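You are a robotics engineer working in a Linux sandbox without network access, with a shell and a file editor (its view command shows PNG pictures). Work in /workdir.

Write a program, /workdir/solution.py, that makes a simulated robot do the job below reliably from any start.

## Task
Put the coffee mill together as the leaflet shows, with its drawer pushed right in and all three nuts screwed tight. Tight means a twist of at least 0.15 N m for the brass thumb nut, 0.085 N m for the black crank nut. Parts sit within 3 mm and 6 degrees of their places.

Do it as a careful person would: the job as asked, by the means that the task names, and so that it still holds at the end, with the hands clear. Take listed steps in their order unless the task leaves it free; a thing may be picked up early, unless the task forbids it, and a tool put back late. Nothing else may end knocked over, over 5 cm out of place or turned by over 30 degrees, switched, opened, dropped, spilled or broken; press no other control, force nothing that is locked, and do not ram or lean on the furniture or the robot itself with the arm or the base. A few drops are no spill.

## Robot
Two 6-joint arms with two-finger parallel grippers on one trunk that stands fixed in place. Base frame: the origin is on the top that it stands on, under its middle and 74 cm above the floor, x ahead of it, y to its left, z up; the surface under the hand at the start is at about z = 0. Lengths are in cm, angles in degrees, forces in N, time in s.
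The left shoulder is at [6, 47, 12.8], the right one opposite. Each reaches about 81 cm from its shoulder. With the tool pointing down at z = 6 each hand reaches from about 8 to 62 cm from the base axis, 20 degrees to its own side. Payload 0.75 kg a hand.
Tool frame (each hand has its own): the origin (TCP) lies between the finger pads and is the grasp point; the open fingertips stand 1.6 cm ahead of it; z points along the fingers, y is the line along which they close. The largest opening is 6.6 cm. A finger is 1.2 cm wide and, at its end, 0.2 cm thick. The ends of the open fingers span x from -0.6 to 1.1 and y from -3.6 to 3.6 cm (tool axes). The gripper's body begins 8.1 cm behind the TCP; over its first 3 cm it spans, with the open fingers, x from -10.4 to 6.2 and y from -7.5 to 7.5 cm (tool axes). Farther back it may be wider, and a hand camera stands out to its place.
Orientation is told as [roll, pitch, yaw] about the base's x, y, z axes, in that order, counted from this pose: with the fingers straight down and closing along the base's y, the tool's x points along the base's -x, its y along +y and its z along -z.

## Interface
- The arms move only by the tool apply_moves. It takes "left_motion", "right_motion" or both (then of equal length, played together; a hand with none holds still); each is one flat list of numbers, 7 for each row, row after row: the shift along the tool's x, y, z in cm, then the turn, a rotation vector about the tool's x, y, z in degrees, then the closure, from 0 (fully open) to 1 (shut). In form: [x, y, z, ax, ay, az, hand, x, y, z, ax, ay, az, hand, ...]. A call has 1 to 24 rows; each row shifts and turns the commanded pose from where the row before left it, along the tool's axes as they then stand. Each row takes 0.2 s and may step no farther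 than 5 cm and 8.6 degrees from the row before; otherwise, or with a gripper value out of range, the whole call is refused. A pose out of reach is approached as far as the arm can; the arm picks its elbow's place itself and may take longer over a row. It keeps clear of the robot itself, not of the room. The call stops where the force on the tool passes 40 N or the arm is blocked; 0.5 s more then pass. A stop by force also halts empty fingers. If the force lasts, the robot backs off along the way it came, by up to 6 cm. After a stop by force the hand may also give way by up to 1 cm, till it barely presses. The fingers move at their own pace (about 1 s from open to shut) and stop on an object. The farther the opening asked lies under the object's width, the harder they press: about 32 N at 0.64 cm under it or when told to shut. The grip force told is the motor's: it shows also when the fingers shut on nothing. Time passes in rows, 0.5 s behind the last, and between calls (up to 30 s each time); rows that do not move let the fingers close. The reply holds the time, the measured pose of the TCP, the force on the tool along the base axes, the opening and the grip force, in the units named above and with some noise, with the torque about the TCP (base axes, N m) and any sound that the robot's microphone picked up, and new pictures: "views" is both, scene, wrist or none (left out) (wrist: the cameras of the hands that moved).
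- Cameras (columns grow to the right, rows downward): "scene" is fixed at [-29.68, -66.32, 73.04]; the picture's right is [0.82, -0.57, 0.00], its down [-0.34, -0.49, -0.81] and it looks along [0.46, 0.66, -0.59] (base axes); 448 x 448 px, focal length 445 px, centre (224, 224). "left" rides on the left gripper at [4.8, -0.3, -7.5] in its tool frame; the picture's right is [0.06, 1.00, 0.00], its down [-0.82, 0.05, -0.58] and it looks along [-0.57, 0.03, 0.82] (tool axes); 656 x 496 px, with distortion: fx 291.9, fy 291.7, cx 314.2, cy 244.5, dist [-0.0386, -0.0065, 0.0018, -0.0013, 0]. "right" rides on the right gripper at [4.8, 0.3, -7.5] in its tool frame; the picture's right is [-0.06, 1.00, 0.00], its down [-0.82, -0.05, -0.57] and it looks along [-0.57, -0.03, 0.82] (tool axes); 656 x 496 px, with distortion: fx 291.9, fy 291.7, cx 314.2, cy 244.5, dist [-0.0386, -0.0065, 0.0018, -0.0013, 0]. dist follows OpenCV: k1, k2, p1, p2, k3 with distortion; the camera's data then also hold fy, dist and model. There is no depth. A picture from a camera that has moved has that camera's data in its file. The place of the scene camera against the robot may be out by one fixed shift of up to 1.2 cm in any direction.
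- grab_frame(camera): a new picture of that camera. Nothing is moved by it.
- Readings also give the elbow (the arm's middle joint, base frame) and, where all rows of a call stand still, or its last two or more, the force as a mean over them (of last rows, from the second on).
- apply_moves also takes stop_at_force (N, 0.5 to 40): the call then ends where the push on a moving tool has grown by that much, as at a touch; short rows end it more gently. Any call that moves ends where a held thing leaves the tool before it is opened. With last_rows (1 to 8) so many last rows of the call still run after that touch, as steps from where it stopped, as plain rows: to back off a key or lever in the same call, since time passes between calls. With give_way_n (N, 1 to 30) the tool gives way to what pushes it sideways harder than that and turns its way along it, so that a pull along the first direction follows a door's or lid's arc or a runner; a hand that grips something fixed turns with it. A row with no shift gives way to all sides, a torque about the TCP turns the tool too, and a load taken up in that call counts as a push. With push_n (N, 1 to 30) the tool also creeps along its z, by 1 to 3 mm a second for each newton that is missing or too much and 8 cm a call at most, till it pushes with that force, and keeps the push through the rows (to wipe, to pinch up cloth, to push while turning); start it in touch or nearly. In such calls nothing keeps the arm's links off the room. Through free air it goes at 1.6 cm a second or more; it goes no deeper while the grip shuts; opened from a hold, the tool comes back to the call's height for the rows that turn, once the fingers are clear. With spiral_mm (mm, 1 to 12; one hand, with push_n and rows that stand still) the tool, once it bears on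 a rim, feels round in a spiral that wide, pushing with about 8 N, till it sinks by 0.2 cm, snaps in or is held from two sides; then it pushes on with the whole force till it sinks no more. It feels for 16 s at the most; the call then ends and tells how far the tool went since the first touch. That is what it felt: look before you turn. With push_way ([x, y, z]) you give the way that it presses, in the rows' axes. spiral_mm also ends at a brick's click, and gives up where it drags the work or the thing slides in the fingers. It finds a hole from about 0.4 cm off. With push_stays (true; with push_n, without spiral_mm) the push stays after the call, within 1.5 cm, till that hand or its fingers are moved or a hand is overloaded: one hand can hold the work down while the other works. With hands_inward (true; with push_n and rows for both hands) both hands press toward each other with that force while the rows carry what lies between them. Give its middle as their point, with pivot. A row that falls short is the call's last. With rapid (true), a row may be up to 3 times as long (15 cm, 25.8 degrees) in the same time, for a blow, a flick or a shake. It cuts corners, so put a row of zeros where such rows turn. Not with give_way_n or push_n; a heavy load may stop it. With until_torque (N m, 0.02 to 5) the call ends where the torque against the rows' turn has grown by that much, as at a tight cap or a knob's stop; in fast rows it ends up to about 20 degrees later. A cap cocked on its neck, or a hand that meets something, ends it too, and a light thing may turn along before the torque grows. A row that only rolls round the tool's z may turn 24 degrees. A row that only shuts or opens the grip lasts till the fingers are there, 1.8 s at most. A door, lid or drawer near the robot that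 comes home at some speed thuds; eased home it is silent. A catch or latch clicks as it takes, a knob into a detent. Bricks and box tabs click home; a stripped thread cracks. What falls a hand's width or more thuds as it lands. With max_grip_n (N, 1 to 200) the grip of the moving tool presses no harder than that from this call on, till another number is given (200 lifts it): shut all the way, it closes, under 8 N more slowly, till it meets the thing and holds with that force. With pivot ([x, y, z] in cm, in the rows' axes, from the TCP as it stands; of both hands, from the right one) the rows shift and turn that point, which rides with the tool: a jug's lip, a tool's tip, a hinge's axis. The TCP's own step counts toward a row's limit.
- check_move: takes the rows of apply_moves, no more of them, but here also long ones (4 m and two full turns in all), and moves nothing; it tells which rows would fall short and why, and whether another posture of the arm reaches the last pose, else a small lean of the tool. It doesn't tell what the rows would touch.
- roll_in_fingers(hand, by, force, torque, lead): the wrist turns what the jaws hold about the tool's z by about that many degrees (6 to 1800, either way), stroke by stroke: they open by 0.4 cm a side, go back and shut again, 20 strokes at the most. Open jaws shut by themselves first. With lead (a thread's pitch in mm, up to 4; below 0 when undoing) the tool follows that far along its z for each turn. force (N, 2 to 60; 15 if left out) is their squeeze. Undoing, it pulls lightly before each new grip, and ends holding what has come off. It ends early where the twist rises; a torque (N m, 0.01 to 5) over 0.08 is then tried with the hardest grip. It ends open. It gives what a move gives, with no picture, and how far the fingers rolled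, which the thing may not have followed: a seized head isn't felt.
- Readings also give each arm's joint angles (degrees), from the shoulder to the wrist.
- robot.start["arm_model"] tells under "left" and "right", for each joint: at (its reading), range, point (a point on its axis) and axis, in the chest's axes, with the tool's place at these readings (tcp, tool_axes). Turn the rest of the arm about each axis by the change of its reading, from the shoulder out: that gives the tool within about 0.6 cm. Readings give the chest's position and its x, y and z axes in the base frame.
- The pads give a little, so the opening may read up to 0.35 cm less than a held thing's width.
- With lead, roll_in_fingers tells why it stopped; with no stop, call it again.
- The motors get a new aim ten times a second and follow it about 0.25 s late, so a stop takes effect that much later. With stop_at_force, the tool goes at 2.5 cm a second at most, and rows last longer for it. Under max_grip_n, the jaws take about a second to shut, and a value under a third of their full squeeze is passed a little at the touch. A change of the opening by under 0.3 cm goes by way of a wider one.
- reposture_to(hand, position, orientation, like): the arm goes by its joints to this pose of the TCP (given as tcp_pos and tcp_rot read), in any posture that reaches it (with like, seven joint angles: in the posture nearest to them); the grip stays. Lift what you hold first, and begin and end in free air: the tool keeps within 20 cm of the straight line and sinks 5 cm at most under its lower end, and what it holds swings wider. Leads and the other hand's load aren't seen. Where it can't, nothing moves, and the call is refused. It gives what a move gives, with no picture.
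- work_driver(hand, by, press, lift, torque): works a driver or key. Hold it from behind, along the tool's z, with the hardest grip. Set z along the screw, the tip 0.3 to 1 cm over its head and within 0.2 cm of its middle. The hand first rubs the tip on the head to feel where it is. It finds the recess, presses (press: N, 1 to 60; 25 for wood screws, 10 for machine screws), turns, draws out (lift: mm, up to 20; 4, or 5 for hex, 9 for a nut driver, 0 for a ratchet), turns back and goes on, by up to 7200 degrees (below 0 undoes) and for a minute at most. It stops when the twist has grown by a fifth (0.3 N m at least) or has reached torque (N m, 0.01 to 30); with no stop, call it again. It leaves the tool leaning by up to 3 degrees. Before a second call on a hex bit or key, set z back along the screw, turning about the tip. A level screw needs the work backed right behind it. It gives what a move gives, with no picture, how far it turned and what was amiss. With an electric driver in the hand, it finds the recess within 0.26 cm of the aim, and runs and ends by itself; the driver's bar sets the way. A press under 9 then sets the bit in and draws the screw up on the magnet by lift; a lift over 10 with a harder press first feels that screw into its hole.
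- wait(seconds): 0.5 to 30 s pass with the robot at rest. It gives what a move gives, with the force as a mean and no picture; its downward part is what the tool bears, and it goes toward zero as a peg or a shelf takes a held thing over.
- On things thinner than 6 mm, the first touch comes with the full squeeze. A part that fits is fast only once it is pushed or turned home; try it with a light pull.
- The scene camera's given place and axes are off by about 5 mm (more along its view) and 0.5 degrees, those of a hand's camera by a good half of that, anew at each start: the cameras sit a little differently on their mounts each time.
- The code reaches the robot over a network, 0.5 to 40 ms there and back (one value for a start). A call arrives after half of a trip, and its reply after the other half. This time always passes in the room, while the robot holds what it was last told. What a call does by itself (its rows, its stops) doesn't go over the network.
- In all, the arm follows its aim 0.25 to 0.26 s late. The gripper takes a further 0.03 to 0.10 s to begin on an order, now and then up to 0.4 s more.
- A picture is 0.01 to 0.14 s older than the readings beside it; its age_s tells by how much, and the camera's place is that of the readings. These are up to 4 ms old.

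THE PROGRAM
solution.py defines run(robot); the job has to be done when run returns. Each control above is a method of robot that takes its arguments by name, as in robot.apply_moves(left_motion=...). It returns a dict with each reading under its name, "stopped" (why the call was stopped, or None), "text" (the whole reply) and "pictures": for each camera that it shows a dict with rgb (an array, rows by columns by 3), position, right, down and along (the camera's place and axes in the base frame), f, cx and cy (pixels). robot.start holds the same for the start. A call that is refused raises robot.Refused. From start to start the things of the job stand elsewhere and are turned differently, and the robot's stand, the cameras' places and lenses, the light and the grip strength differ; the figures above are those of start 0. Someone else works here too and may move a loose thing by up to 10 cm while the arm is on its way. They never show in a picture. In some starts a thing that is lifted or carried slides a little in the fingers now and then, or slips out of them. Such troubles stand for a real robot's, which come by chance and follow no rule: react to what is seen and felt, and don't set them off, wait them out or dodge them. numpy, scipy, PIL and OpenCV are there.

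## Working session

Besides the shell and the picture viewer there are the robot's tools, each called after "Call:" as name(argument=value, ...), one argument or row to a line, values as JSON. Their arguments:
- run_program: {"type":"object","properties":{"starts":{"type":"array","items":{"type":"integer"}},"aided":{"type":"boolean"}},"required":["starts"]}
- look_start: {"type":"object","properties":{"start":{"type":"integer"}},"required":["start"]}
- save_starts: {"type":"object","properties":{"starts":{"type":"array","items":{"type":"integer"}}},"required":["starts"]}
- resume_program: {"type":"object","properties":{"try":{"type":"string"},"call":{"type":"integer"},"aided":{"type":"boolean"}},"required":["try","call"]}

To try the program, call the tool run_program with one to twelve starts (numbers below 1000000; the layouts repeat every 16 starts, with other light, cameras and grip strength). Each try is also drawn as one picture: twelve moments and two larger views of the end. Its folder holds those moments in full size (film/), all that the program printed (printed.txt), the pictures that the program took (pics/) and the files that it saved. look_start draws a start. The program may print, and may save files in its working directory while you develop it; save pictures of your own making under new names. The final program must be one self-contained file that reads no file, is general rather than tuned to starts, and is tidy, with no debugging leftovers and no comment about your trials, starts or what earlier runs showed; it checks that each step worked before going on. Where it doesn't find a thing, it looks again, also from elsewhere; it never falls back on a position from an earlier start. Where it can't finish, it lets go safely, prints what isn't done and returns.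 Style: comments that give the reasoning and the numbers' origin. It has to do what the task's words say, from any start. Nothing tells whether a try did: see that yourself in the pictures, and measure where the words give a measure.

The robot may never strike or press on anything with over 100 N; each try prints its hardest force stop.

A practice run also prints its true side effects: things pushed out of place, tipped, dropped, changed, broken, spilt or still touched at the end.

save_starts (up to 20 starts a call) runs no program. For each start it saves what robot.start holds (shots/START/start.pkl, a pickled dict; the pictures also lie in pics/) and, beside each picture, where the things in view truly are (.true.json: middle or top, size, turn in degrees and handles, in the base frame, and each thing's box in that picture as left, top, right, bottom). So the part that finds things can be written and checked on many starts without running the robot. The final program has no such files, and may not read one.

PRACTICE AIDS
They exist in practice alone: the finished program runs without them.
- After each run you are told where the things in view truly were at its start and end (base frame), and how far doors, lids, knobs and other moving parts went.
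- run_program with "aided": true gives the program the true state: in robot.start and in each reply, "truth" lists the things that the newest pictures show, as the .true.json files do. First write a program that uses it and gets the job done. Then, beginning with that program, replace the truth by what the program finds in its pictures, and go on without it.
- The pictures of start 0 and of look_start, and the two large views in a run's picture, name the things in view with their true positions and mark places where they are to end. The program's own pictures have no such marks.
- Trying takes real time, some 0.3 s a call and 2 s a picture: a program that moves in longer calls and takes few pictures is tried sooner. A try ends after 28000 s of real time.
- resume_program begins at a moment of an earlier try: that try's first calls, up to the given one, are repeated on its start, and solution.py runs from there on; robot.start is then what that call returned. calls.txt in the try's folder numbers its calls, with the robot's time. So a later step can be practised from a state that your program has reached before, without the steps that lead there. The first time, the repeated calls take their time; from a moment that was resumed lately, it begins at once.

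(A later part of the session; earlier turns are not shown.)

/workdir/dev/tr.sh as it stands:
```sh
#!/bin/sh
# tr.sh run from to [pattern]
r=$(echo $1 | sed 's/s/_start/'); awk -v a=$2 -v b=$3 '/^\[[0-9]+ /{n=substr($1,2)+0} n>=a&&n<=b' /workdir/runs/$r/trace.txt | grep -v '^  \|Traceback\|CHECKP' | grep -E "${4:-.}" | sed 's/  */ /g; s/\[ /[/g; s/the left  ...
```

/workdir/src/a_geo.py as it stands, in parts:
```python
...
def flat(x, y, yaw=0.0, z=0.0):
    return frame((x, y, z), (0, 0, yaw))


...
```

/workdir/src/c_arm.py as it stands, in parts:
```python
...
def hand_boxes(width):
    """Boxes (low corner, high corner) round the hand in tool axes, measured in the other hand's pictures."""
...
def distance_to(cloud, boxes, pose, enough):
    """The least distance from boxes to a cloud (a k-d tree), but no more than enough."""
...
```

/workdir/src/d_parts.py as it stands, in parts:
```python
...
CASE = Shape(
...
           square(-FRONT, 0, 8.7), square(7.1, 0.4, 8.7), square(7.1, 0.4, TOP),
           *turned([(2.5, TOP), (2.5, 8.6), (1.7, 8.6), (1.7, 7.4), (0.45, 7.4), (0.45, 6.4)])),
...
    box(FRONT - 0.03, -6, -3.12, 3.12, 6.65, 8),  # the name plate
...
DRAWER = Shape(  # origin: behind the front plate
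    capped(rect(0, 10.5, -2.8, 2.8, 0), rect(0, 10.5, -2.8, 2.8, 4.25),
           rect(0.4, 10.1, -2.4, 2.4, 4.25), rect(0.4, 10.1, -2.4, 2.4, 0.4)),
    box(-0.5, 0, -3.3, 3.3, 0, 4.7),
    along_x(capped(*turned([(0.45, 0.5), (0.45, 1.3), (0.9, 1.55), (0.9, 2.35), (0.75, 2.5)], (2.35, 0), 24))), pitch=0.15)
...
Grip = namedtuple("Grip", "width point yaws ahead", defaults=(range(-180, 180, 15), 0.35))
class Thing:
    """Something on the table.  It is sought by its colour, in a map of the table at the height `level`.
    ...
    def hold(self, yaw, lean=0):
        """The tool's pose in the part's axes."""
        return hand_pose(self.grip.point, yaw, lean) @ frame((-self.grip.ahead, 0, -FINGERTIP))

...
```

```bash
cd /workdir && cat src/d_parts.py src/f_cell.py
```

```text
# ----------------------------------------------------------------------------------------- the parts
# Sizes were measured in close pictures.  Each part's origin is the middle of its underside.

TOP = 10.0  # the case's top face; its front faces its own -x
STUDS = ((-5.6, 5.6), (5.6, -5.6))
FRONT, FLOOR = -6.42, 1.0  # the case's front face and the floor of the drawer's opening

CASE = Shape(
    capped(square(7.5, 0.4, 0), square(7.5, 0.4, 0.93), square(-FRONT, 0, FLOOR),
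           square(-FRONT, 0, 8.7), square(7.1, 0.4, 8.7), square(7.1, 0.4, TOP),
           *turned([(2.5, TOP), (2.5, 8.6), (1.7, 8.6), (1.7, 7.4), (0.45, 7.4), (0.45, 6.4)])),
    box(FRONT - 0.002, -6, -2.9, 2.9, FLOOR, 5.5),  # only the rim of the opening
    box(FRONT - 0.03, -6, -3.12, 3.12, 6.65, 8),  # the name plate
    *(capped(*turned([(0.24, TOP), (0.24, 11.7)], stud, 12)) for stud in STUDS), pitch=0.2)

DRAWER = Shape(  # origin: behind the front plate
    capped(rect(0, 10.5, -2.8, 2.8, 0), rect(0, 10.5, -2.8, 2.8, 4.25),
           rect(0.4, 10.1, -2.4, 2.4, 4.25), rect(0.4, 10.1, -2.4, 2.4, 0.4)),
    box(-0.5, 0, -3.3, 3.3, 0, 4.7),
    along_x(capped(*turned([(0.45, 0.5), (0.45, 1.3), (0.9, 1.55), (0.9, 2.35), (0.75, 2.5)], (2.35, 0), 24))), pitch=0.15)

SPINDLE = Shape(
    capped(*turned([(0.4, 0), (0.4, 1.1), (1.54, 1.1), (1.33, 2.3), (0.83, 3.7), (0.52, 3.7), (0.52, 8.9)]),
           hexagon(0.91, 8.9), hexagon(0.91, 10.7), *turned([(0.3, 10.9), (0.3, 11.75), (0.2, 11.85)])))
BLOCK = Shape(capped(square(3.2, 0.5, 0), square(3.2, 0.5, 1.8)), pitch=0.15)

BURR = Shape(ring(*turned([(1.88, 0), (2.27, 0), (2.4, 0.13), (2.4, 2.05), (2.25, 2.2), (1.88, 2.2)])))

EAR_RIM = np.where((loop(1, 0, n=24)[:, :1] < -0.01) & [True, False, False], 3, loop(1.09, 0, (7.92, 0), 24))
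EAR = [ring(loop(0.38, 0, (7.92, 0), 24), EAR_RIM, EAR_RIM + [0, 0, 0.42], loop(0.38, 0.42, (7.92, 0), 24)),
       box(-0.58, 0.58, 1.05, 3.9, 3.5, 3.998)]
HOPPER = Shape(  # the ears lie along x, the bridge along y
    ring(*turned([(2.48, 0), (3.35, 0), (3.35, 0.48), (2.88, 0.48), (3.2, 1.3), (3.7, 2.2), (4.02, 3.1), (4.2, 4),
                  (3.89, 4), (3.4, 2.2), (2.48, 0.4)])),
    ring(*turned([(0.86, 2.8), (1.3, 2.8), (1.3, 4), (0.86, 4)])),
    *EAR, *(loft * [-1, -1, 1] for loft in EAR), pitch=0.12)

THUMB_NUT = Shape(capped(*turned([(0.8, 0), (0.8, 1.3), (1.03, 1.5), (1.03, 2.4), (0.89, 2.65)])))
BUSH = Shape(ring(*turned([(0.56, 0), (0.75, 0), (0.75, 0.8), (1.1, 0.8), (1.1, 1.89), (0.99, 2), (0.56, 2)])))
COVER = Shape(ring(*turned([(1.14, 0), (4.3, 0), (4.3, 0.23), (1.7, 0.32), (1.7, 1.11), (1.61, 1.2), (1.14, 1.2)], n=48)))
COLLAR = Shape(ring(hexagon(0.98, 0), notched(1.94, 0.24, 0), notched(1.94, 0.24, 0.9), hexagon(0.98, 0.9)))
CRANK = Shape(  # the knob lies toward +x
    ring(hexagon(0.98, 0), loop(1.1, 0), loop(1.1, 0.93), hexagon(0.98, 0.93)),
    box(0.9, 6.8, -0.43, 0.43, 0, 0.45), box(-3.7, -0.9, -0.43, 0.43, 0, 0.45),
    capped(*turned([(1.27, 0), (1.27, 1.1), (1.05, 1.3)], (-3.8, 0))),
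    capped(*turned([(0.52, 0.45), (0.6, 1), (0.94, 1.9), (0.96, 2.4), (0.65, 3.08)], (6.24, 0), 24)))
CRANK_NUT = Shape(capped(*turned([(1.12, 0), (1.12, 1), (0.99, 1.4), (0.75, 1.7), (0.42, 1.91), (0.1, 2)])))

# The leaflet stands on an easel, facing its own -x; the robot's mast stands at the base's origin.
LEAFLET = Shape(capped(rect(0, 19.3, -21, 21, 0), rect(13, 14, -21, 21, 26.5)), pitch=0.5)
MAST = Shape(capped(*turned([(4.4, 0), (4.4, 4.2), (3.5, 4.2), (3.3, 10)]), loop(1.7, 10, (-0.5, 0)),
                    loop(1.7, 50, (-20.5, 0))), pitch=9)
ARM_FOOT = Shape(capped(*turned([(10.6, 0), (10.6, 1.2), (6, 1.2), (6, 8), (5, 8), (5, 16)], n=18)), pitch=9)
KEEP_OUT = Shape(capped(*turned([(9.6, 0), (9.6, 15)])), pitch=9)  # what the robot keeps clear round each foot
WALL = Shape(box(51.5, 51.6, -25, 55, 0, 45), pitch=9)  # the table, 60 cm deep, stands against it


# How a part is held: its width there, the place of the fingertips in the part's axes, the hand's yaws
# against it, and how far toward the camera the part lies on the pads (0.35: their middle; 0: the roll axis).
Grip = namedtuple("Grip", "width point yaws ahead", defaults=(range(-180, 180, 15), 0.35))


class Thing:
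    """Something on the table.  It is sought by its colour, in a map of the table at the height `level`.

    period is the least turn after which it looks the same; 0 for round things.
    """

    def __init__(self, name, shape, colour=None, level=0.0, period=0, grip=None):
        self.name, self.shape, self.colour, self.level, self.period = name, shape, colour, level, period
        self.grip = grip
        self.pose = None  # on the table; None while unknown, held or mounted
        self.last_seen = np.array([15.0, 0.0])

    def hold(self, yaw, lean=0):
        """The tool's pose in the part's axes."""
        return hand_pose(self.grip.point, yaw, lean) @ frame((-self.grip.ahead, 0, -FINGERTIP))

    def alike(self, pose):
        """The poses in which it looks the same as in this one."""
        return [pose @ flat(0, 0, yaw) for yaw in range(0, 360, self.period or 15)]


# ------------------------------------------------------------------------------- what stands where

class Cell:
    """The two arms and all that is known about the table."""

    def __init__(self, robot):
        self.robot = robot
        self.arms = self.left, self.right = Arm(robot, "left"), Arm(robot, "right")
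        # The case is too wide for the hand, which pinches the wood between its bore and an edge of its top.
        self.case = Thing("case", CASE, period=90, grip=Grip(4.65, (0, 4.8, TOP - 1), (0, 180)))
        self.leaflet = Thing("leaflet", LEAFLET, "any", 0.3)
        self.hopper = Thing("hopper", HOPPER, "green", 0.4, 180, Grip(2.6, (0, 0, 3), (90, -90, 75, 105, -75, -105)))
        self.drawer = Thing("drawer", DRAWER, "beech", 2, 360, Grip(5.6, (2.8, 0, 2.3), (0,)))
        self.block = Thing("spindle block", BLOCK, "beech", 1.5, 90)
        self.spindle = Thing("spindle", SPINDLE, "steel", 1, 60, Grip(1.04, (0, 0, 5.9)))
        self.cover = Thing("cover", COVER, "brass", 0.2, 0, Grip(3.4, (0, 0, 0.5)))
        self.crank = Thing("crank", CRANK, "steel", 0.4, 360, Grip(2.2, (0, 0, 0.25), (0, 180, 15, -15, 165, -165), 0.15))
        self.burr = Thing("ring burr", BURR, "black", 2.1, 0, Grip(4.8, (0, 0, 1.1)))
        self.collar = Thing("collar", COLLAR, "black", 0.6, 60, Grip(3.7, (0, 0, 0.2), range(-165, 180, 30), 0.15))
        self.crank_nut = Thing("crank nut", CRANK_NUT, "black", 1, 0, Grip(2.24, (0, 0, 0.25), ahead=0.1))
        self.bush = Thing("bush", BUSH, "white", 1.7, 0, Grip(2.2, (0, 0, 1.05)))
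        self.thumb_nuts = [Thing("thumb nut", THUMB_NUT, "brass", 2, 0, Grip(2.06, (0, 0, 1.1), ahead=0)) for _ in STUDS]
        # Large things are sought first: their knobs and bosses could pass for the small ones.
        self.loose = [self.hopper, self.drawer, self.block, self.spindle, self.cover, self.crank, self.burr,
                      self.collar, self.crank_nut, self.bush, *self.thumb_nuts]
        self.mounted = {}  # part: its pose in the case's axes
        self.surveyed = False

    def on_case(self, case=None, but=()):
        case = self.case.pose if case is None else case
        return [(part.shape, case @ pose) for part, pose in self.mounted.items() if part not in but]

    def known(self, but=()):
        """(shape, pose) of everything whose place is known."""
        things = [thing for thing in (self.case, self.leaflet, *self.loose) if thing.pose is not None and thing not in but]
        return [(MAST, frame()), *((ARM_FOOT, flat(*arm.hinges[0, :2])) for arm in self.arms),
                *((thing.shape, thing.pose) for thing in things), *self.on_case(but=but)]

    def cloud(self, but=()):
        """Points on everything that a hand must keep clear of."""
        points = [apply(pose, shape.cloud) for shape, pose in self.known(but)] + [WALL.cloud]
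        points += [apply(flat(*arm.hinges[0, :2]), KEEP_OUT.cloud) for arm in self.arms]
        if not self.surveyed:  # parts are under 13 cm high, and the leaflet stands at the far side
            points += [Shape(box(-6, 45, -40, 40, 12, 13), box(38, 55, -55, 8, 0, 27), pitch=9).cloud]
        return cKDTree(np.concatenate(points), leafsize=32, balanced_tree=False)

    def rest(self, arm):
        if norm((arm.tool - arm.rest_pose())[:3, 3]) > 2:
            arm.travel(arm.rest_pose(), self.cloud())

    def other(self, arm):
        return self.right if arm is self.left else self.left

    def view_from(self, arm, target, distance, yaw, lean=0, above=22):
        """A picture of a target, from as near the wanted side as the arm can get; None if it can't."""
        cloud = self.cloud()
        for turn, more in itertools.product((0, 20, -20, 45, -45), (0, 7, -7, 15, -15)):
            pose = arm.viewpoint(target, distance, yaw + turn, lean + more, above)
            path = arm.clearance(pose, cloud) > 1.5 and arm.route(pose, cloud)
            if path:
                arm.travel(pose, cloud, path)
                return arm.look()
        return None

    def tour(self, arm, stops, turn=0):
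        """Pictures from a list of stops given for the left arm; the right arm's are their mirror image."""
        self.rest(self.other(arm))
        views = [self.view_from(arm, (x, y * arm.side, z), distance, (yaw + turn) * arm.side, lean, above)
                 for (x, y, z), distance, yaw, lean, above in stops]
        return [view for view in views if view]

    def survey(self):
        """Finds the case, learns the arms' errors from it, and finds the parts."""
        # target, distance, yaw, lean, degrees above the picture's middle
        middle = [((19, 0, TOP), 23, -70, 0, 12), ((19, 0, TOP), 20, -10, 0, 10), ((19, 0, TOP), 20, -135, 0, 8)]
        views, sightings = [], []
        for arm in self.arms:
            for turn in (0, 25, -25):
                new = self.tour(arm, middle, turn)
                views += new
                sightings += filter(None, map(discover_case, new))
                if sum(fit.view.arm is arm for fit in sightings) >= 3:
                    break
            else:
                raise Trouble(f"the {arm.name} hand's camera does not find the case")
            views += self.tour(arm, self.SIDE_STOPS)
        sightings = face_case(sightings)
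        self.case.pose, misfits = calibrate(sightings)
        while misfits.max() > 4 and len(sightings) > 4:  # one that disagrees is a wrong fit
            del sightings[misfits.argmax()]
            self.case.pose, misfits = calibrate(sightings)
        for view in views:
            view.pose = view.arm.tool_at(view.joints) @ view.arm.mount
        search = Search(views, self.known())
        self.leaflet.pose = likely_places(search.evidence(self.leaflet), LEAFLET, range(-20, 21, 4), 1)[0][1]
        search.account_for(LEAFLET, self.leaflet.pose)
        self.surveyed = True
        self.identify(search, [thing for thing in self.loose if thing is not self.spindle])

    SIDE_STOPS = [((6, 12, 0), 30, -100, 0, 22), ((7, 22, 0), 28, -170, 0, 22), ((20, 20, 0), 30, -170, 0, 24),
                  ((5, 30, 0), 28, -100, 14, 24), ((20, 30, 0), 29, -60, 10, 24), ((32, 16, 0), 31, -20, 0, 24)]

    def identify(self, search, things):
        for thing in things:
            fit = search.find(thing)
            thing.pose = fit.pose if fit else None
            if fit:
                search.account_for(thing.shape, thing.pose)
            if fit and thing is self.block:
                self.spindle.pose = raised(thing.pose, 0.7)
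                search.account_for(SPINDLE, self.spindle.pose)
```

```bash
cd /workdir && cat src/e_find.py; cat dev/show.py dev/calls.py dev/t30.py; ls runs | tail -20
```

```text
# ------------------------------------------------------------------------------------ finding things

CELL = 0.25  # the maps of the table have this grid
MAP_X, MAP_Y = np.float32(np.meshgrid(np.arange(-12, 52, CELL), np.arange(-58, 48, CELL)))


def seen_on_map(view, images, level, hidden):
    """A picture's layers, laid on the map at a height; NaN where it does not show the place."""
    back = inv(view.pose).astype(np.float32)
    x, y, z = (MAP_X * row[0] + MAP_Y * row[1] + (level * row[2] + row[3]) for row in back[:3])
    ahead = x * x + y * y < 1.8 * z * np.abs(z)
    maps = np.full((len(images), *MAP_X.shape), np.nan, np.float32)
    if ahead.any():
        pixels = view.pixels(np.stack([x, y, z], -1))
        shown = ahead & view.within(pixels) & (view.sample(pixels, hidden.astype(np.float32)) < 0.01)
        maps[:, shown] = [view.sample(pixels, image.astype(np.float32))[shown] for image in images]
    return maps


def footprint(shape, yaw):
    """The shape from above as a filter for maps: it weighs its own area against a rim of 0.75 cm."""
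    corners = apply(flat(0, 0, yaw), shape.corners)[:, :2] / CELL
    half = int(np.abs(corners).max()) + 5
    area = np.zeros((2 * half + 1,) * 2, np.uint8)
    for triangle in np.round((corners + half)[shape.triangles] * 8).astype(np.int32):
        cv2.fillConvexPoly(area, triangle, 1, shift=3)
    rim = cv2.dilate(area, cv2.getStructuringElement(cv2.MORPH_ELLIPSE, (7, 7))) - area
    return (area / area.sum() - rim / rim.sum()).astype(np.float32)


def likely_places(evidence, shape, yaws, count):
    """The best (score, pose) matches of a shape's footprint with a map of values from 0 to 1."""
    evidence = np.nan_to_num(evidence, nan=0.35).astype(np.float32)
    scores = np.array([cv2.filter2D(evidence, -1, footprint(shape, yaw)) for yaw in yaws])
    best, places = scores.max(0), []
    for _ in range(count):
        at = np.unravel_index(best.argmax(), best.shape)
        places.append((best[at], flat(MAP_X[at], MAP_Y[at], yaws[scores[:, at[0], at[1]].argmax()])))
        best[np.hypot(MAP_X - MAP_X[at], MAP_Y - MAP_Y[at]) < 1.8] = -1
    return places


def ramp(value, low, high):
    return np.clip((value - low) / (high - low), 0, 1)


def finger_mask(view):
    return cv2.dilate(view.cover(*view.fingers[0]), np.ones((5, 5), np.uint8))


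def about_top(x):
    """A small move of the case, about the middle of its top."""
    return frame((0, 0, TOP)) @ twist(x) @ frame((0, 0, -TOP))


def sight_case(view, guess, sigma, blurs, others=(), starts=(np.zeros(6),)):
    """Fits the case in all six freedoms.  The fit's pose is where this picture's camera has it."""
    base = inv(view.pose) @ guess
    fit = best_fit(lambda: [Outline(view, CASE, lambda x: base @ about_top(x), others, wood_inside)],
                   starts, sigma, blurs, enough=0.85)
    fit.view, fit.seen, fit.pose = view, base @ about_top(fit.x), guess @ about_top(fit.x)
    return fit


def discover_case(view):
    """Finds the case, but for quarter turns, in a picture from above, by its red wood; None if it isn't there."""
    redness = ramp(np.log((view.smooth[..., 0] + 8) / (view.smooth[..., 1] + 8)), 0.1, 0.3)
    top = Shape(box(-7.1, 7.1, -7.1, 7.1, 0, 1), pitch=9)
    places = likely_places(seen_on_map(view, [redness], TOP, finger_mask(view))[0], top, range(-45, 45, 5), 2)
    fit = max((sight_case(view, place, [1, 1, 1, 4, 4, 4], (10, 6, 4, 2, 1, 0.8)) for _, place in places),
              key=lambda fit: fit.score)
    return fit if fit.score > 0.6 and fit.count > 120 else None


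def face_case(sightings):
    """Turns the sightings so that the studs stand where they show, with the front toward the robot."""
    def quarters(fit):
        first = 90 * np.round((yaw_of(sightings[0].pose) - yaw_of(fit.pose)) / 90)
        return [flat(0, 0, first + extra) for extra in (0, -90 * np.sign(yaw_of(sightings[0].pose)))]

    def stud_hits(fit, quarter):
        studs = Outline(fit.view, CASE, lambda x: fit.seen @ quarter, keep=lambda points: points[:, 2] > TOP + 0.1)
        studs.search(None, 3)
        return (studs.strengths * (np.abs(studs.offsets) < 1.2)).max(1).sum()

    choice = np.argmax(np.sum([[stud_hits(fit, quarter) for quarter in quarters(fit)] for fit in sightings], axis=0))
    return [sight_case(fit.view, fit.pose @ quarters(fit)[choice], [1, 1, 1, 4, 4, 4], (2, 1, 0.8)) for fit in sightings]


def calibrate(sightings):
    """Sets the arms' errors so that all sightings agree on one case standing on the table; returns that.

    The wrist's readings are up to several degrees off, those of the big joints under one.
    """
    arms = list(dict.fromkeys(fit.view.arm for fit in sightings))
    sigma = np.r_[np.tile([1, 0.7, 0.7, 3, 3, 3, 0.1, 0.1, 0.15], len(arms)), 99, 99, 999]
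    floor = np.diag(np.square([0.06, 0.06, 0.04, 0.15, 0.15, 0.15]))  # what joint offsets can't explain
    whiten = [np.linalg.cholesky(inv(fit.cov + floor)).T for fit in sightings]
    top = frame((0, 0, TOP))

    def misfit(x):
        rows = []
        for fit, weights in zip(sightings, whiten):
            arm = fit.view.arm
            seen = arm.tool_at(fit.view.joints, x[9 * arms.index(arm):][:9]) @ arm.mount @ fit.seen
            rows.append(weights @ gap(inv(flat(*x[-3:]) @ top) @ seen @ top, np.eye(4)))
        return np.r_[np.ravel(rows), x / sigma]

    first = sightings[0].pose
    x = np.r_[np.zeros(9 * len(arms)), first[:2, 3], yaw_of(first)]
    for _ in range(4):
        now = misfit(x)
        slopes = np.column_stack([(misfit(x + nudge) - now) / 1e-3 for nudge in 1e-3 * np.eye(len(x))])
        x -= np.linalg.lstsq(slopes, now, rcond=None)[0]
    for k, arm in enumerate(arms):
        arm.errors = x[9 * k:9 * k + 9]
    return flat(*x[-3:]), np.sqrt(np.square(misfit(x)[:6 * len(sightings)]).reshape(-1, 6).mean(1))


def colour_maps(view, hidden):
    """How well each pixel suits each kind of thing, from 0 to 1, judged against the table's colour.

    The limits lie between what the table (shadows included) and the parts show in many lights.
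    """
    logs = np.log(view.smooth + 8)
    layers = logs[..., 0] - logs[..., 1], logs[..., 2] - logs[..., 1], logs[..., 1]
    work = (MAP_X > -3) & (MAP_X < 30) & (np.abs(MAP_Y) < 36)
    on_table = seen_on_map(view, layers, 0, hidden)[:, work]
    on_table = on_table[:, ~np.isnan(on_table[0])]
    table = np.median(on_table, axis=1) if on_table.size else np.median(layers, axis=(1, 2))
    red, blue, light = (layer - usual for layer, usual in zip(layers, table))
    maps = {"any": np.maximum(ramp(np.hypot(red, blue), 0.06, 0.16), ramp(-light, 0.8, 1.2)),
            "green": ramp(-red, 0.08, 0.2),
            "brass": ramp(-blue, 0.15, 0.4),
            "beech": ramp(red, 0.08, 0.18) * ramp(-blue, -0.12, -0.02) * ramp(blue, -0.55, -0.4),
            "black": ramp(-light, 0.25, 0.7) * ramp(blue, -0.08, 0.02) * ramp(red, -0.14, -0.06),
            "steel": ramp(blue, 0.04, 0.14),
            "white": ramp(blue, 0.04, 0.14) * ramp(light, -0.8, -0.3)}
    return {kind: image.astype(np.float16) for kind, image in maps.items()}


def in_camera(view, known):
    """(shape, pose) pairs in a camera's axes, less those that can't be in its picture."""
    placed = [(shape, inv(view.pose) @ pose) for shape, pose in known]
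    return [(shape, pose) for shape, pose in placed if view.within(view.pixels(apply(pose, shape.cloud[::7]))).any()]


def locate(shape, guess, views, known, blurs=(8, 5, 3, 2, 1, 0.8), shake=0.15):
    """Fits a shape that rests on the table.  Each camera may be turned a little (shake, degrees)."""
    def placed(x):
        return frame(x[:3]) @ guess @ flat(0, 0, x[3])

    def outline(k, view):
        return Outline(view, shape, lambda x: frame(turn=(*x[4 + 2 * k:6 + 2 * k], 0)) @ inv(view.pose) @ placed(x),
                       in_camera(view, known))

    fit = Fit([outline(k, view) for k, view in enumerate(views)], np.zeros(4 + 2 * len(views)),
              [1, 1, 0.1, 10] + [shake] * 2 * len(views), blurs)
    fit.pose = placed(fit.x)
    return fit


class Search:
    """Seeks things on the table in a set of pictures.  known: (shape, pose) of what is accounted for."""

    def __init__(self, views, known):
        self.views, self.known = views, []
        self.hidden = [finger_mask(view) for view in views]
        for shape, pose in known:
            self.account_for(shape, pose)
        self.colours = [colour_maps(view, hidden) for view, hidden in zip(views, self.hidden)]

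    def account_for(self, shape, pose):
        self.known.append((shape, pose))
        for view, hidden in zip(self.views, self.hidden):
            hidden |= cv2.dilate(view.cover(shape, inv(view.pose) @ pose), np.ones((3, 3), np.uint8))

    def evidence(self, thing):
        """A place counts if no picture shows bare table there, and if it shows the right colour."""
        maps = np.ma.masked_invalid([seen_on_map(view, (colours["any"], colours[thing.colour]), thing.level, hidden)
                                     for view, colours, hidden in zip(self.views, self.colours, self.hidden)])
        return ((maps[:, 0].min(0) + maps[:, 1].mean(0)) / 2).filled(np.nan)

    def shown(self, shape, pose):
        """(view, share of the shape in sight, its colours) for the three pictures that show it best."""
        found = []
        for view, colours, hidden in zip(self.views, self.colours, self.hidden):
            points = apply(inv(view.pose) @ pose, shape.cloud)
            pixels = view.pixels(points)
            column, row = np.round(pixels[view.within(pixels) & (points[:, 2] > 1)]).astype(int).T
            free = hidden[row, column] == 0
            share = free.sum() / len(points)
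            if share > 0.4:
                found.append((share ** 2 / norm(points.mean(0)), view,
                              {kind: image[row[free], column[free]].mean(dtype=float) for kind, image in colours.items()}))
        return [entry[1:] for entry in sorted(found, key=lambda entry: -entry[0])[:3]]

    def judge(self, thing, guess):
        """Fits the thing near a guess.  The fit's worth, 0 to 1, joins its edges and its colour."""
        shown = self.shown(thing.shape, guess)
        if not shown:
            return None
        near = [(shape, pose) for shape, pose in self.known if norm((pose - guess)[:3, 3]) < 25]
        fit = locate(thing.shape, guess, [view for view, _ in shown], near, shake=0.3)
        colour = np.mean([colours[thing.colour] for _, colours in self.shown(thing.shape, fit.pose) or shown])
        fit.worth = fit.score * np.sqrt(colour)
        return fit

    def find(self, thing):
        """The best fit at the likeliest places, or None."""
        yaws = np.arange(0, thing.period, 7.5) if thing.period else [0]
        ways = [np.eye(4)]
        if thing.period == 360:  # a footprint hardly tells one end from the other
            ways.append(flat(*thing.shape.bounds.sum(0)[:2], 180))
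        best = None
        for match, place in likely_places(self.evidence(thing), thing.shape, yaws, 5):
            if match < 0.12 or (best and best.worth > 0.6):
                break
            fits = filter(None, [best] + [self.judge(thing, place @ way) for way in ways])
            best = max(fits, key=lambda fit: fit.worth, default=None)
        return best if best and best.worth > 0.4 and best.count > 40 else None


"""show.py run n [n...] [-z] [-a]: logged views with the last fit of each shape"""
import sys; sys.path.insert(0,'/workdir/dev')
from dbg import *
def show(run,ns,zoom=False,sc=1,dot=True,D=None):
    D=D or pickle.load(open(f'/workdir/runs/{run}/log.pkl','rb')); out=[]
    for n in ns:
        d=D['log'][n] if n<0 else [e for e in D['log'] if e['n']==n][0]; n=d['n']; rgb=cv2.imdecode(d['pic']['rgb'],1)
        best={}
        for f in D['fits']:
            for o in f:
                if o[0]==n and (o[1] not in best or o[2]>=best[o[1]][2]-.02): best[o[1]]=o
        lo,hi=np.array([0,0]),np.array([656,496]); s=sc
        if zoom:
            pts=np.concatenate([o[3].astype(float) for k,o in best.items() if zoom is True or k in zoom] or [np.array([[200,100],[450,300.]])])
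            lo,hi=np.maximum(pts.min(0)-25,0),np.minimum(pts.max(0)+25,[656,496]); s=min(5,600*sc/(hi-lo).max())
        im=pic(rgb,s,.7)
        if dot:
          for o in best.values():
            dots(im,o[3][o[4]].astype(float),(0,255,255),s); dots(im,o[3][~o[4]].astype(float),(255,0,255),s)
        im=im[int(lo[1]*s):int(hi[1]*s),int(lo[0]*s):int(hi[0]*s)].copy()
        cv2.putText(im,'%s %d '%(run[-7:],n)+' '.join('%s %.2f'%(k[:5],o[2]) for k,o in best.items()),(3,14),0,.45,(255,255,255),1); out.append(im)
    return out
if __name__=='__main__':
    ims=[]; zoom=False; sc=1; dot=True; cols=2
    for a in sys.argv[1:]:
        if a=='-z': zoom=True
        elif a.startswith('-z'): zoom=a[2:].split(',')
        elif a.startswith('-s'): sc=float(a[2:])
        elif a.startswith('-c'): cols=int(a[2:])
        elif a=='-n': dot=False
        else:
            run,ns=a.split(':'); run=run if '_' in run else run.replace('s','_start'); ims+=show(run,[int(x) for x in ns.split(',')],zoom,sc,dot)
    montage(ims,min(cols,len(ims)))
"""calls.py run a b [name]"""
import sys,pickle,numpy as np
np.set_printoptions(precision=2,suppress=True,linewidth=200)
run=sys.argv[1]; run=run if '_' in run else run.replace('s','_start')
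D=pickle.load(open(f'/workdir/runs/{run}/log.pkl','rb'))
for n,name,tag,k,o in D['calls']:
    if int(sys.argv[2])<=n<=int(sys.argv[3]):
        h='left' if 'left_motion' in k or k.get('hand')=='left' or k.get('camera')=='left' else 'right'
        T=[(t['centre'],t['tilt'],t['foot_top_z'][0]) for t in o.get('truth') or [] if len(sys.argv)>4 and sys.argv[4] in t['name']]
        print(n,name[:5],len(k.get(h+'_motion',()))//7,np.array(o.get(h+'_tcp_pos',[])),np.array(o.get(h+'_wrist_force',[])).round(),np.array(o.get(h+'_ft_torque',[])),o.get(h+'_width'),*T,o.get('stopped') or '')
from lg import *
L=Log('020_start2'); ref=flat(21.35,-1.73,-31.1)
for n in (142,144,156,158,160,162,178,181):
    v=L.view(n); d=v.d; a=v.arm
    fits=[f for f in L.D['fits'] if f[0][0]==n and f[0][1]=='DRAWER']; g=d['grasp']
    middle=frame((.35,0,FINGERTIP-.4)); x=max(fits,key=lambda f:f[0][2])[0][5]; g=middle@twist(x)@inv(middle)@g
    load=[(DRAWER,inv(a.mount)@g)]; base=inv(v.pose)@ref; s='%d '%n
    for sig,starts,bl in (([.5,.5,.15,.4,.4,1.5],.6*np.vstack([np.zeros(6),np.eye(6)[:2],-np.eye(6)[:2]]),(9,6,4,2,1,.8)),([.15,.15,.08,.15,.15,.4],[np.zeros(6)],(5,3,2,1,.8))):
        fit=best_fit(lambda:[Outline(v,CASE,lambda x:base@about_top(x),load,wood_inside)],starts,sig,bl,.65)
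        P=ref@about_top(fit.x); s+=' %.2f/%d %s front %s |'%(fit.score,fit.count,fit.x,apply(inv(ref)@P,[FRONT,0,3.2])-[FRONT,0,3.2])
    print(s)
013_start1
013_start2
013_start4
014_start0
015_start0
016_start0
017_start0
017_start1
017_start4
018_start0
018_start1
018_start6
019_start0
019_start2
019_start3
019_start7
020_start0
020_start2
020_start3
020_start7
```

```bash
cd /workdir && for s in 0 2 3 7; do echo "== $s"; W=210 dev/tr.sh 020s$s 0 400 'ENTER|TROUBLE|move_case|room_for|drawer_gap|DONE' | head -12; done; cat dev/lg.py dev/fake.py dev/t26.py
```

```text
== 0
[64 65] DONE survey None cpu 20
[66 65] room_for_drawer -> (20.89 1.87 0.00 y-22.3 t0.0) (18.89 1.87 0.00 y-0.3 t0.0)
[113 129] move_case (20.89 1.87 0.00 y-22.3 t0.0) -> None (20.97 2.25 0.00 y-18.0 t0.0) TRUE [20.5, 2.4] y-108 t0 z0.0
[336 325] TROUBLE Trouble('the drawer could not be picked up') [' ~~~~~~~~~^^^^^^^^^^^^^^^^^^^^', ' raise Trouble(f"the {thing.name} could not be picked up")']
[346 334] room_for_drawer -> (20.97 2.25 0.00 y-24.0 t0.0) (20.97 2.25 0.00 y-18.0 t0.0)
[390 377] move_case (20.97 2.25 0.00 y-24.0 t0.0) -> None (20.97 2.40 0.00 y-20.1 t0.0) TRUE [20.5, 2.5] y-110 t0 z0.0
== 2
[60 62] DONE survey None cpu 19
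[62 62] room_for_drawer -> (20.82 -1.92 0.00 y-33.7 t0.0) (18.82 -2.92 0.00 y0.3 t0.0)
[110 130] move_case (20.82 -1.92 0.00 y-33.7 t0.0) -> None (21.35 -1.73 0.00 y-31.1 t0.0) TRUE [21.0, -1.9] y-121 t0 z0.0
[156 177] ENTER [-16.79 0.1 0.59] [0.33 -2.61 1.57] TRUE [10.1, 5.0] y-120 t3 z0.5 TRUE [21.0, -1.9] y-121 t0 z0.0
[178 195] ENTER [-16.03 -0.16 1.41] [-0.61 -0.48 0.11] TRUE [11.1, 4.0] y-120 t1 z1.0 TRUE [21.0, -1.9] y-121 t0 z0.0
[184 201] drawer_gap left -> 9.08 TRUE [11.2, 3.9] y-120 t2 z0.8 TRUE [21.0, -1.9] y-121 t0 z0.0
[198 213] drawer_gap left -> 8.93 TRUE [11.2, 3.9] y-120 t2 z0.8 TRUE [21.0, -1.9] y-121 t0 z0.0
[210 222] drawer_gap left -> 8.92 TRUE [11.2, 3.9] y-120 t2 z0.8 TRUE [21.0, -1.9] y-121 t0 z0.0
[223 232] drawer_gap left -> 8.92 TRUE [11.2, 3.9] y-120 t2 z0.8 TRUE [21.0, -1.9] y-121 t0 z0.0
[236 242] TROUBLE Trouble('the drawer does not go right in') [' ~~~~~~~~~~~~~~~~^^^^^', ' raise Trouble("the drawer does not go right in")']
[260 272] TROUBLE Trouble('the mill is not where it was') [" r=f(s,*a,**k); say(name,_show(a) if args else '','->',_show(r),*(extra(s,r,*a,**k) if extra else ())); return r", ' raise Trouble("the mill is not wh
== 3
[61 61] DONE survey None cpu 19
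[63 61] room_for_drawer -> (19.29 3.47 0.00 y-19.0 t0.0) (19.29 1.47 0.00 y-1.0 t0.0)
[95 109] move_case (19.29 3.47 0.00 y-19.0 t0.0) -> None (18.94 3.35 0.00 y-16.8 t0.0) TRUE [18.1, 3.9] y-106 t0 z0.0
[309 293] TROUBLE Trouble('the drawer could not be picked up') [' ~~~~~~~~~^^^^^^^^^^^^^^^^^^^^', ' raise Trouble(f"the {thing.name} could not be picked up")']
[320 300] room_for_drawer -> (18.94 3.35 0.00 y-22.8 t0.0) (18.94 3.35 0.00 y-16.8 t0.0)
[364 342] move_case (18.94 3.35 0.00 y-22.8 t0.0) -> None (18.91 3.47 0.00 y-18.3 t0.0) TRUE [18.1, 4.0] y-107 t0 z0.0
== 7
[60 61] DONE survey None cpu 19
[62 61] room_for_drawer -> (19.39 -0.81 0.00 y-33.0 t0.0) (18.39 -2.81 0.00 y1.0 t0.0)
[110 132] move_case (19.39 -0.81 0.00 y-33.0 t0.0) -> None (19.48 -0.77 0.00 y-27.8 t0.0) TRUE [19.7, -0.9] y-119 t0 z0.0
[132 151] TROUBLE Trouble('the held thing left the tool; the commanded pose is now the measured one') [' ~~~~~~~~~~^^^^^^^^^^^^^^^^^^^', ' raise Trouble(stopped)']
[148 168] room_for_drawer -> (19.48 -0.77 0.00 y-33.8 t0.0) (19.48 -0.77 0.00 y-27.8 t0.0)
[194 212] move_case (19.48 -0.77 0.00 y-33.8 t0.0) -> None (19.63 -0.78 0.00 y-29.5 t0.0) TRUE [19.8, -1.0] y-120 t0 z0.0
import sys,os; sys.path.insert(0,'/workdir/dev')
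from dbg import *
import fake
os.system('cd /workdir; cat src/[a-z]_*.py > tmp/sol_%d.py'%os.getpid()); S=fake.load('/workdir/tmp/sol_%d.py'%os.getpid()); os.remove('/workdir/tmp/sol_%d.py'%os.getpid())
globals().update({k:v for k,v in vars(S).items() if k[0]!='_'})
class R: pass
class Log:
    def __init__(s,run):
        D=s.D=pickle.load(open(f'/workdir/runs/{run}/log.pkl','rb')); r=R(); r.start=D['start']; s.arms={n:Arm(r,n) for n in('left','right')}; s.calls=D.get('calls'); s.log=D['log']
    def view(s,d):
        if isinstance(d,int): d=[e for e in s.log if e['n']==d][0]
        p=dict(d['pic']); a=s.arms[d['name']]
        if p['rgb'].ndim<3: p['rgb']=cv2.imdecode(p['rgb'],1)
        a.joints,a.width,a.errors=d['joints'],d['width'],d['errors']; a.mount=d.get('mount',a.mount); a.robot=R(); a.robot.grab_frame=lambda camera:{'pictures':{camera:p}}
        v=a.look(); v.tag,v.n,v.truth,v.d=d['tag'],d.get('n'),d['truth'],d; return v
    def views(s,tag=None): return [s.view(d) for d in s.log if tag is None or d['tag']==tag]
SH={'spindle block':BLOCK,'spindle':SPINDLE,'drawer':DRAWER,'ring burr':BURR,'iron hopper':HOPPER,'bush':BUSH,'cover':COVER,'collar':COLLAR,'steel crank':CRANK,'thumb nut':THUMB_NUT,'crank nut':CRANK_NUT,'leaflet':LEAFLET,'case':CASE}
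def true_pose(t):
    k=[k for k in SH if k in t['name']][0]; x,y,z=t['centre']; yaw=t['yaw']
    if k=='drawer': return k,flat(x,y,yaw+90)@flat(-4,0)
    if k=='steel crank': return k,flat(x,y,yaw)@flat(-1.1,0)
    if k=='leaflet': return k,flat(x,y,yaw+90)@flat(-9.65,0)
    return k,flat(x,y,yaw+90*(k=='case'),.7*(k=='spindle'))
def crop(v,shape,pose,size=400,pad=16,gamma=.65,tag=None):
    u=v.pixels(apply(inv(v.pose)@pose,shape.corners)); lo,hi=np.clip(u.min(0)-pad,0,[655,495]).astype(int),np.clip(u.max(0)+pad,0,[656,496]).astype(int)
    if (hi-lo).min()<5: return np.zeros((9,9,3),np.uint8)
    return pic(v.rgb[lo[1]:hi[1],lo[0]:hi[0]],size/(hi-lo).max(),gamma,tag)
def target(v):
    key={'hopper':'iron hopper','crank':'steel crank'}.get(v.tag,v.tag)
    P=[p for p in map(true_pose,v.truth) if p[0]==key]
    return min(P,key=lambda p:norm((p[1]-v.pose)[:3,3])) if P else (None,None)

import glob
def layout(n):
    T={}
    for f in glob.glob(f'/workdir/shots/{n}/**/*.true.json',recursive=True):
        d=json.load(open(f)); d=d if isinstance(d,list) else next(v for v in d.values() if isinstance(v,list))
        for t in d: T[t['name']+(str(t['centre']) if 'thumb' in t['name'] else '')]=t
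    return [true_pose(t) for t in T.values()]
from scipy.spatial.transform import Rotation
import pickle,numpy as np,importlib.util,sys,time
def load(path='/workdir/solution.py'):
    sp=importlib.util.spec_from_file_location('sol',path); m=importlib.util.module_from_spec(sp); sys.modules['sol']=m; sp.loader.exec_module(m); return m
class Fake:
    """kinematic stand-in, to catch plain errors before a real try"""
    class Refused(Exception): pass
    def __init__(s,S,n):
        s.S=S; s.start=pickle.load(open(f'/workdir/shots/{n}/start.pkl','rb')); s.o=dict(s.start); s.arms={h:S.Arm(s,h) for h in('left','right')}; s.n=0; s.t=0
    def apply_moves(s,**k):
        S=s.S; s.n+=1
        for h,a in s.arms.items():
            if h+'_motion' not in k: continue
            R=np.reshape(k[h+'_motion'],(-1,7)); T=a.reading; q=a.joints; s.t+=.5+.2*len(R)
            for r in R:
                assert 0<=r[6]<=1 and np.linalg.norm(r[:3])<=5 and np.linalg.norm(r[3:6])<=8.6,r
                T=T@S.twist(r); q=a.unchain(T,q)
            s.o.update({h+'_tcp_pos':T[:3,3],h+'_tcp_rot':Rotation.from_matrix(T[:3,:3]@S.FINGERS_DOWN).as_euler('xyz',degrees=True),h+'_joint angles':np.insert(q,2,0),h+'_width':6.6*(1-r[6])}); a.read(s.o)
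        return dict(s.o)
    def check_move(s,**k): return {'text':'every row is in reach'}
    def grab_frame(s,camera):
        a=s.arms[camera]; C=a.reading@a.told_mount
        if getattr(s,'pics',None):
            p=min((d['pic'] for d in s.pics if d['name']==camera),key=lambda p:np.linalg.norm(p['position']-C[:3,3])+20*np.linalg.norm(p['right']-C[:3,0])); return {'pictures':{camera:p}}
        return {'pictures':{camera:dict(s.start['pictures'][camera],position=C[:3,3],right=C[:3,0],down=C[:3,1],along=C[:3,2])}}
if __name__=='__main__':
    import os; os.chdir('/workdir/tmp'); S=load(); r=Fake(S,int(sys.argv[1])); r.pics=len(sys.argv)>2 and pickle.load(open(f'/workdir/runs/{sys.argv[2]}/log.pkl','rb'))['log']; t=time.time(); S.run(r); print('calls',r.n,'sim',r.t,'cpu',time.time()-t)
"""offline feasibility of drawer, fork and grasps over all layouts"""
from lg import *
import time,traceback
def cell(n,y=None):
    r=fake.Fake(S,n); c=Assembly(r); T=layout(n); c.surveyed=True; nuts=list(c.thumb_nuts)
    key={'spindle block':c.block,'spindle':c.spindle,'drawer':c.drawer,'ring burr':c.burr,'iron hopper':c.hopper,'bush':c.bush,'cover':c.cover,'collar':c.collar,'steel crank':c.crank,'crank nut':c.crank_nut,'leaflet':c.leaflet,'case':c.case}
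    for k,p in T:
        t=key.get(k) or (nuts.pop(0) if nuts else None)
        if t: t.pose=p
    if c.block.pose is None and c.spindle.pose is not None: c.block.pose=raised(c.spindle.pose,-.7)
    if c.case.pose is None:
        if y is None: return None
        c.case.pose=flat(18.5,y)
    for a in c.arms: c.rest(a)
    return c
if __name__=='__main__':
  for n in map(int,sys.argv[1:]):
    c=cell(n)
    for c in [c] if c else [cell(n,2),cell(n,-3)]:
        t0=time.time()
        try: g=c.room_for_drawer()
        except Exception as e: print(n,'FAIL',c.case.pose[1,3],traceback.format_exc()[-100:],[t.name for t in c.loose if t.pose is None]); continue
        here=c.case.pose; c.case.pose=g; G=next(c.grasps(c.drawer,[g@c.drawer_at(OFFERED)],DRAWER_LEANS))
        print(n,'case',here[:2,3],'move',gap(g,here)[[0,1,5]],'drawer',c.drawer.pose[:2,3],'%.0f'%yaw_of(c.drawer.pose),G[0].name,'lean %.0f'%(180-tilt_of(G[1])),'%.1fs'%(time.time()-t0))
```

View /workdir/start0/pics/000_scene.png

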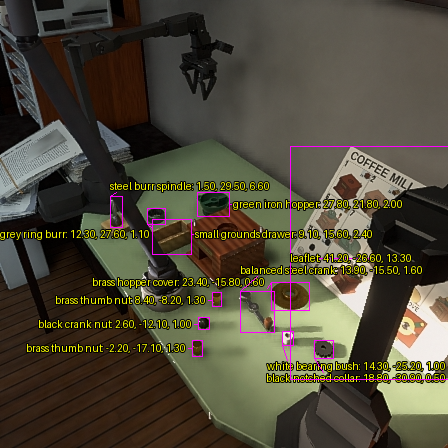

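```bash
cd /workdir/dev && cat > t31.py <<'E'
from lg import *
pts=np.concatenate([CASE.cloud,CASE.points]); tree=cKDTree(pts)
for gx in (2.8,2.0,1.5):
  d=Thing("drawer", DRAWER, "beech", 2, 360, Grip(5.6, (gx, 0, 2.3), (0,)))
  for lean in (-25,-15,-8,0):
    print(gx,lean,[ '%.1f:%.2f'%(dist,distance_to(tree,hand_boxes(5.6),flat(FRONT-dist,0,0,FLOOR)@d.hold(0,lean),2)) for dist in (7,6,5.5,5,4.5,4,3.5,3)])
E
python t31.py; cd ..; for r in 018s0 018s6; do W=400 dev/tr.sh $r 0 3000 ' sight ' | sed -E 's/.*\) ([0-9.]+) TRUE.*/\1/' | grep -E '^[0-9.]+$' | sort -n | awk '{a[NR]=$1} END{print NR, a[1], a[int(NR*.1)], a[int(NR*.25)], a[int(NR*.5)], a[int(NR*.9)]}'; done; W=220 dev/tr.sh 020s2 126 200
```

```text
2.8 -25 ['7.0:2.00', '6.0:1.32', '5.5:0.86', '5.0:0.41', '4.5:-0.04', '4.0:-0.50', '3.5:-0.95', '3.0:-1.13']
2.8 -15 ['7.0:1.55', '6.0:0.58', '5.5:0.10', '5.0:-0.38', '4.5:-0.87', '4.0:-1.13', '3.5:-1.15', '3.0:-1.15']
2.8 -8 ['7.0:0.99', '6.0:-0.00', '5.5:-0.50', '5.0:-0.99', '4.5:-1.15', '4.0:-1.15', '3.5:-1.15', '3.0:-1.15']
2.8 0 ['7.0:0.27', '6.0:-0.73', '5.5:-1.13', '5.0:-1.15', '4.5:-1.15', '4.0:-1.15', '3.5:-1.15', '3.0:-1.15']
2.0 -25 ['7.0:2.00', '6.0:2.00', '5.5:1.60', '5.0:1.13', '4.5:0.68', '4.0:0.23', '3.5:-0.22', '3.0:-0.68']
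2.0 -15 ['7.0:2.00', '6.0:1.35', '5.5:0.87', '5.0:0.39', '4.5:-0.09', '4.0:-0.58', '3.5:-1.06', '3.0:-1.13']
2.0 -8 ['7.0:1.78', '6.0:0.79', '5.5:0.29', '5.0:-0.20', '4.5:-0.70', '4.0:-1.13', '3.5:-1.15', '3.0:-1.15']
2.0 0 ['7.0:1.07', '6.0:0.07', '5.5:-0.43', '5.0:-0.93', '4.5:-1.15', '4.0:-1.15', '3.5:-1.15', '3.0:-1.15']
1.5 -25 ['7.0:2.00', '6.0:2.00', '5.5:2.00', '5.0:1.60', '4.5:1.13', '4.0:0.68', '3.5:0.23', '3.0:-0.22']
1.5 -15 ['7.0:2.00', '6.0:1.84', '5.5:1.35', '5.0:0.87', '4.5:0.39', '4.0:-0.09', '3.5:-0.58', '3.0:-1.06']
1.5 -8 ['7.0:2.00', '6.0:1.28', '5.5:0.79', '5.0:0.29', '4.5:-0.20', '4.0:-0.70', '3.5:-1.13', '3.0:-1.15']
1.5 0 ['7.0:1.57', '6.0:0.57', '5.5:0.07', '5.0:-0.43', '4.5:-0.93', '4.0:-1.15', '3.5:-1.15', '3.0:-1.15']
33 0.61 0.65 0.76 0.83 0.88
36 0.65 0.66 0.82 0.86 0.93
[128 152] glide -> True (1.1, 1.5) [0.01 0.08 1.13 0.25 -0.14 0.1 ] F [0. 0. 4.]
[129 152] spot left drawer -> 0.05 (0.10 10.92 0.13 y6.9 t0.0) 0.91 TRUE [3.8, 11.6] y-83 t0 z0.0
[134 157] glide -> True (0,) [-0.02 0.01 0.03 -0.19 0.1 -0.11] F [-0. -2. 5.]
[137 161] check_load -> fit 0.87/789 [0.09 0.01 0.04 -0.27 0.45 -0.1 ] w5.50 grasp [3.25 0. 3.78] TRUE [3.9, 11.6] y-84 t0 z2.7
[142 164] check_load -> fit 0.73/794 [0. -0.03 -0.03 -0.01 0.07 -0.01] w5.50 grasp [3.25 -0.02 3.75] TRUE [8.5, 5.9] y-122 t0 z1.4
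[142 164] sight -> (21.99 -1.89 0.08 y-29.9 t0.3) 0.59 TRUE [21.0, -1.9] y-121 t0 z0.0
[144 166] check_load -> fit 0.72/794 [-0. 0. -0. 0.06 -0.01 0.01] w5.50 grasp [3.25 -0.02 3.75] TRUE [9.0, 5.6] y-121 t1 z1.4
[144 166] sight -> (22.03 -1.94 0.06 y-30.7 t0.2) 0.73 TRUE [21.0, -1.9] y-121 t0 z0.0
[153 175] glide -> False (0,) [-0.28 0.19 0.06 0.09 0.13 1.09] F [-2. 16. 3.] TRUE [10.1, 5.1] y-120 t2 z0.7
[155 177] glide -> False (0,) [-1.63 0.89 -0.04 0.41 0.31 0.89] F [-4. -4. 1.] TRUE [10.1, 5.0] y-120 t3 z0.5
[156 177] check_load -> fit 0.74/803 [0.01 -0. -0.03 0.15 -4.18 -0.33] w5.50 grasp [3.06 -0.05 3.92] TRUE [10.1, 5.0] y-120 t3 z0.5
[156 177] sight -> (21.28 -1.90 0.19 y-31.1 t0.3) 0.79 TRUE [21.0, -1.9] y-121 t0 z0.0
[156 177] ENTER [-16.79 0.1 0.59] [0.33 -2.61 1.57] TRUE [10.1, 5.0] y-120 t3 z0.5 TRUE [21.0, -1.9] y-121 t0 z0.0
[158 178] check_load -> fit 0.73/802 [0. -0. 0. -0.14 0.08 -0.01] w5.50 grasp [3.07 -0.04 3.92] TRUE [9.8, 5.6] y-123 t4 z1.1
[158 178] sight -> (21.87 -1.86 0.07 y-29.7 t0.3) 0.85 TRUE [21.0, -1.9] y-121 t0 z0.0
[160 179] check_load -> fit 0.74/800 [0.01 0. -0.01 -0. -0.14 0.05] w5.50 grasp [3.07 -0.04 3.91] TRUE [9.1, 5.3] y-121 t0 z1.5
[160 179] sight -> (20.99 -1.88 0.03 y-30.4 t0.2) 0.55 TRUE [21.0, -1.9] y-121 t0 z0.0
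[162 181] check_load -> fit 0.75/803 [0. 0. 0.01 -0.03 -0.04 0.01] w5.50 grasp [3.07 -0.04 3.93] TRUE [8.1, 5.6] y-121 t1 z1.4
[162 181] sight -> (21.47 -1.90 0.32 y-30.0 t0.2) 0.77 TRUE [21.0, -1.9] y-121 t0 z0.0
[170 189] glide -> True (0,) [-0.12 0.04 -0.04 -0.19 0. -0.52] F [-1. -5. 5.] TRUE [9.7, 4.8] y-121 t1 z1.0
[177 195] glide -> True (0,) [0.01 -0.04 -0.02 -0.07 -0.16 0.15] F [-2. 8. 0.] TRUE [11.1, 4.0] y-120 t1 z1.0
[178 195] check_load -> fit 0.80/598 [0.05 0.01 0.05 0.2 -2.08 0.16] w5.50 grasp [3.02 -0.03 4.07] TRUE [11.1, 4.0] y-120 t1 z1.0
[178 195] sight -> (21.83 -1.99 -0.17 y-30.1 t0.3) 0.47 TRUE [21.0, -1.9] y-121 t0 z0.0
[178 195] ENTER [-16.03 -0.16 1.41] [-0.61 -0.48 0.11] TRUE [11.1, 4.0] y-120 t1 z1.0 TRUE [21.0, -1.9] y-121 t0 z0.0
[180 198] glide -> False (0, 0.8) [-5.34 2.87 0.33 0.54 0.44 0.53] F [-7. 26. 16.] TRUE [11.1, 3.9] y-120 t3 z0.6
[181 198] check_load -> fit 0.70/554 [-0.08 0.01 -0.02 0.82 -3.48 -0. ] w5.50 grasp [2.76 -0.06 4.2 ] TRUE [11.1, 3.9] y-120 t3 z0.6
[181 198] sight -> (21.88 -2.00 -0.18 y-30.1 t0.4) 0.52 TRUE [21.0, -1.9] y-121 t0 z0.0
[184 201] sight -> (21.54 -1.97 0.07 y-30.6 t0.2) 0.71 TRUE [21.0, -1.9] y-121 t0 z0.0
[184 201] inspect -> fit 0.83/602 [0.32 -0.19 0.13 0.09 -2.37 0.77] drawer (-15.48 -0.19 0.93 y0.8 t2.4) TRUE [11.2, 3.9] y-120 t2 z0.8
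[184 201] drawer_gap left -> 9.08 TRUE [11.2, 3.9] y-120 t2 z0.8 TRUE [21.0, -1.9] y-121 t0 z0.0
[189 206] sight -> (22.40 -2.45 0.13 y-30.6 t0.1) 0.88 TRUE [21.0, -1.9] y-121 t0 z0.0
[191 207] glide -> False (1, 1) [-9.92 6.03 -0.53 -0.32 -0.14 -0.19] F [1. 3. 1.]
[195 211] glide -> False (0, 0.3) [-9.8 5.89 -0.01 -0.05 -0.04 0.07] F [0. 0. -6.]
[198 213] sight -> (21.49 -1.88 0.08 y-30.8 t0.3) 0.76 TRUE [21.0, -1.9] y-121 t0 z0.0
[198 213] inspect -> fit 0.92/370 [0.15 -0.29 0.01 0.04 -1.86 1.15] drawer (-15.33 -0.29 0.81 y1.1 t1.9) TRUE [11.2, 3.9] y-120 t2 z0.8
[198 213] drawer_gap left -> 8.93 TRUE [11.2, 3.9] y-120 t2 z0.8 TRUE [21.0, -1.9] y-121 t0 z0.0
```

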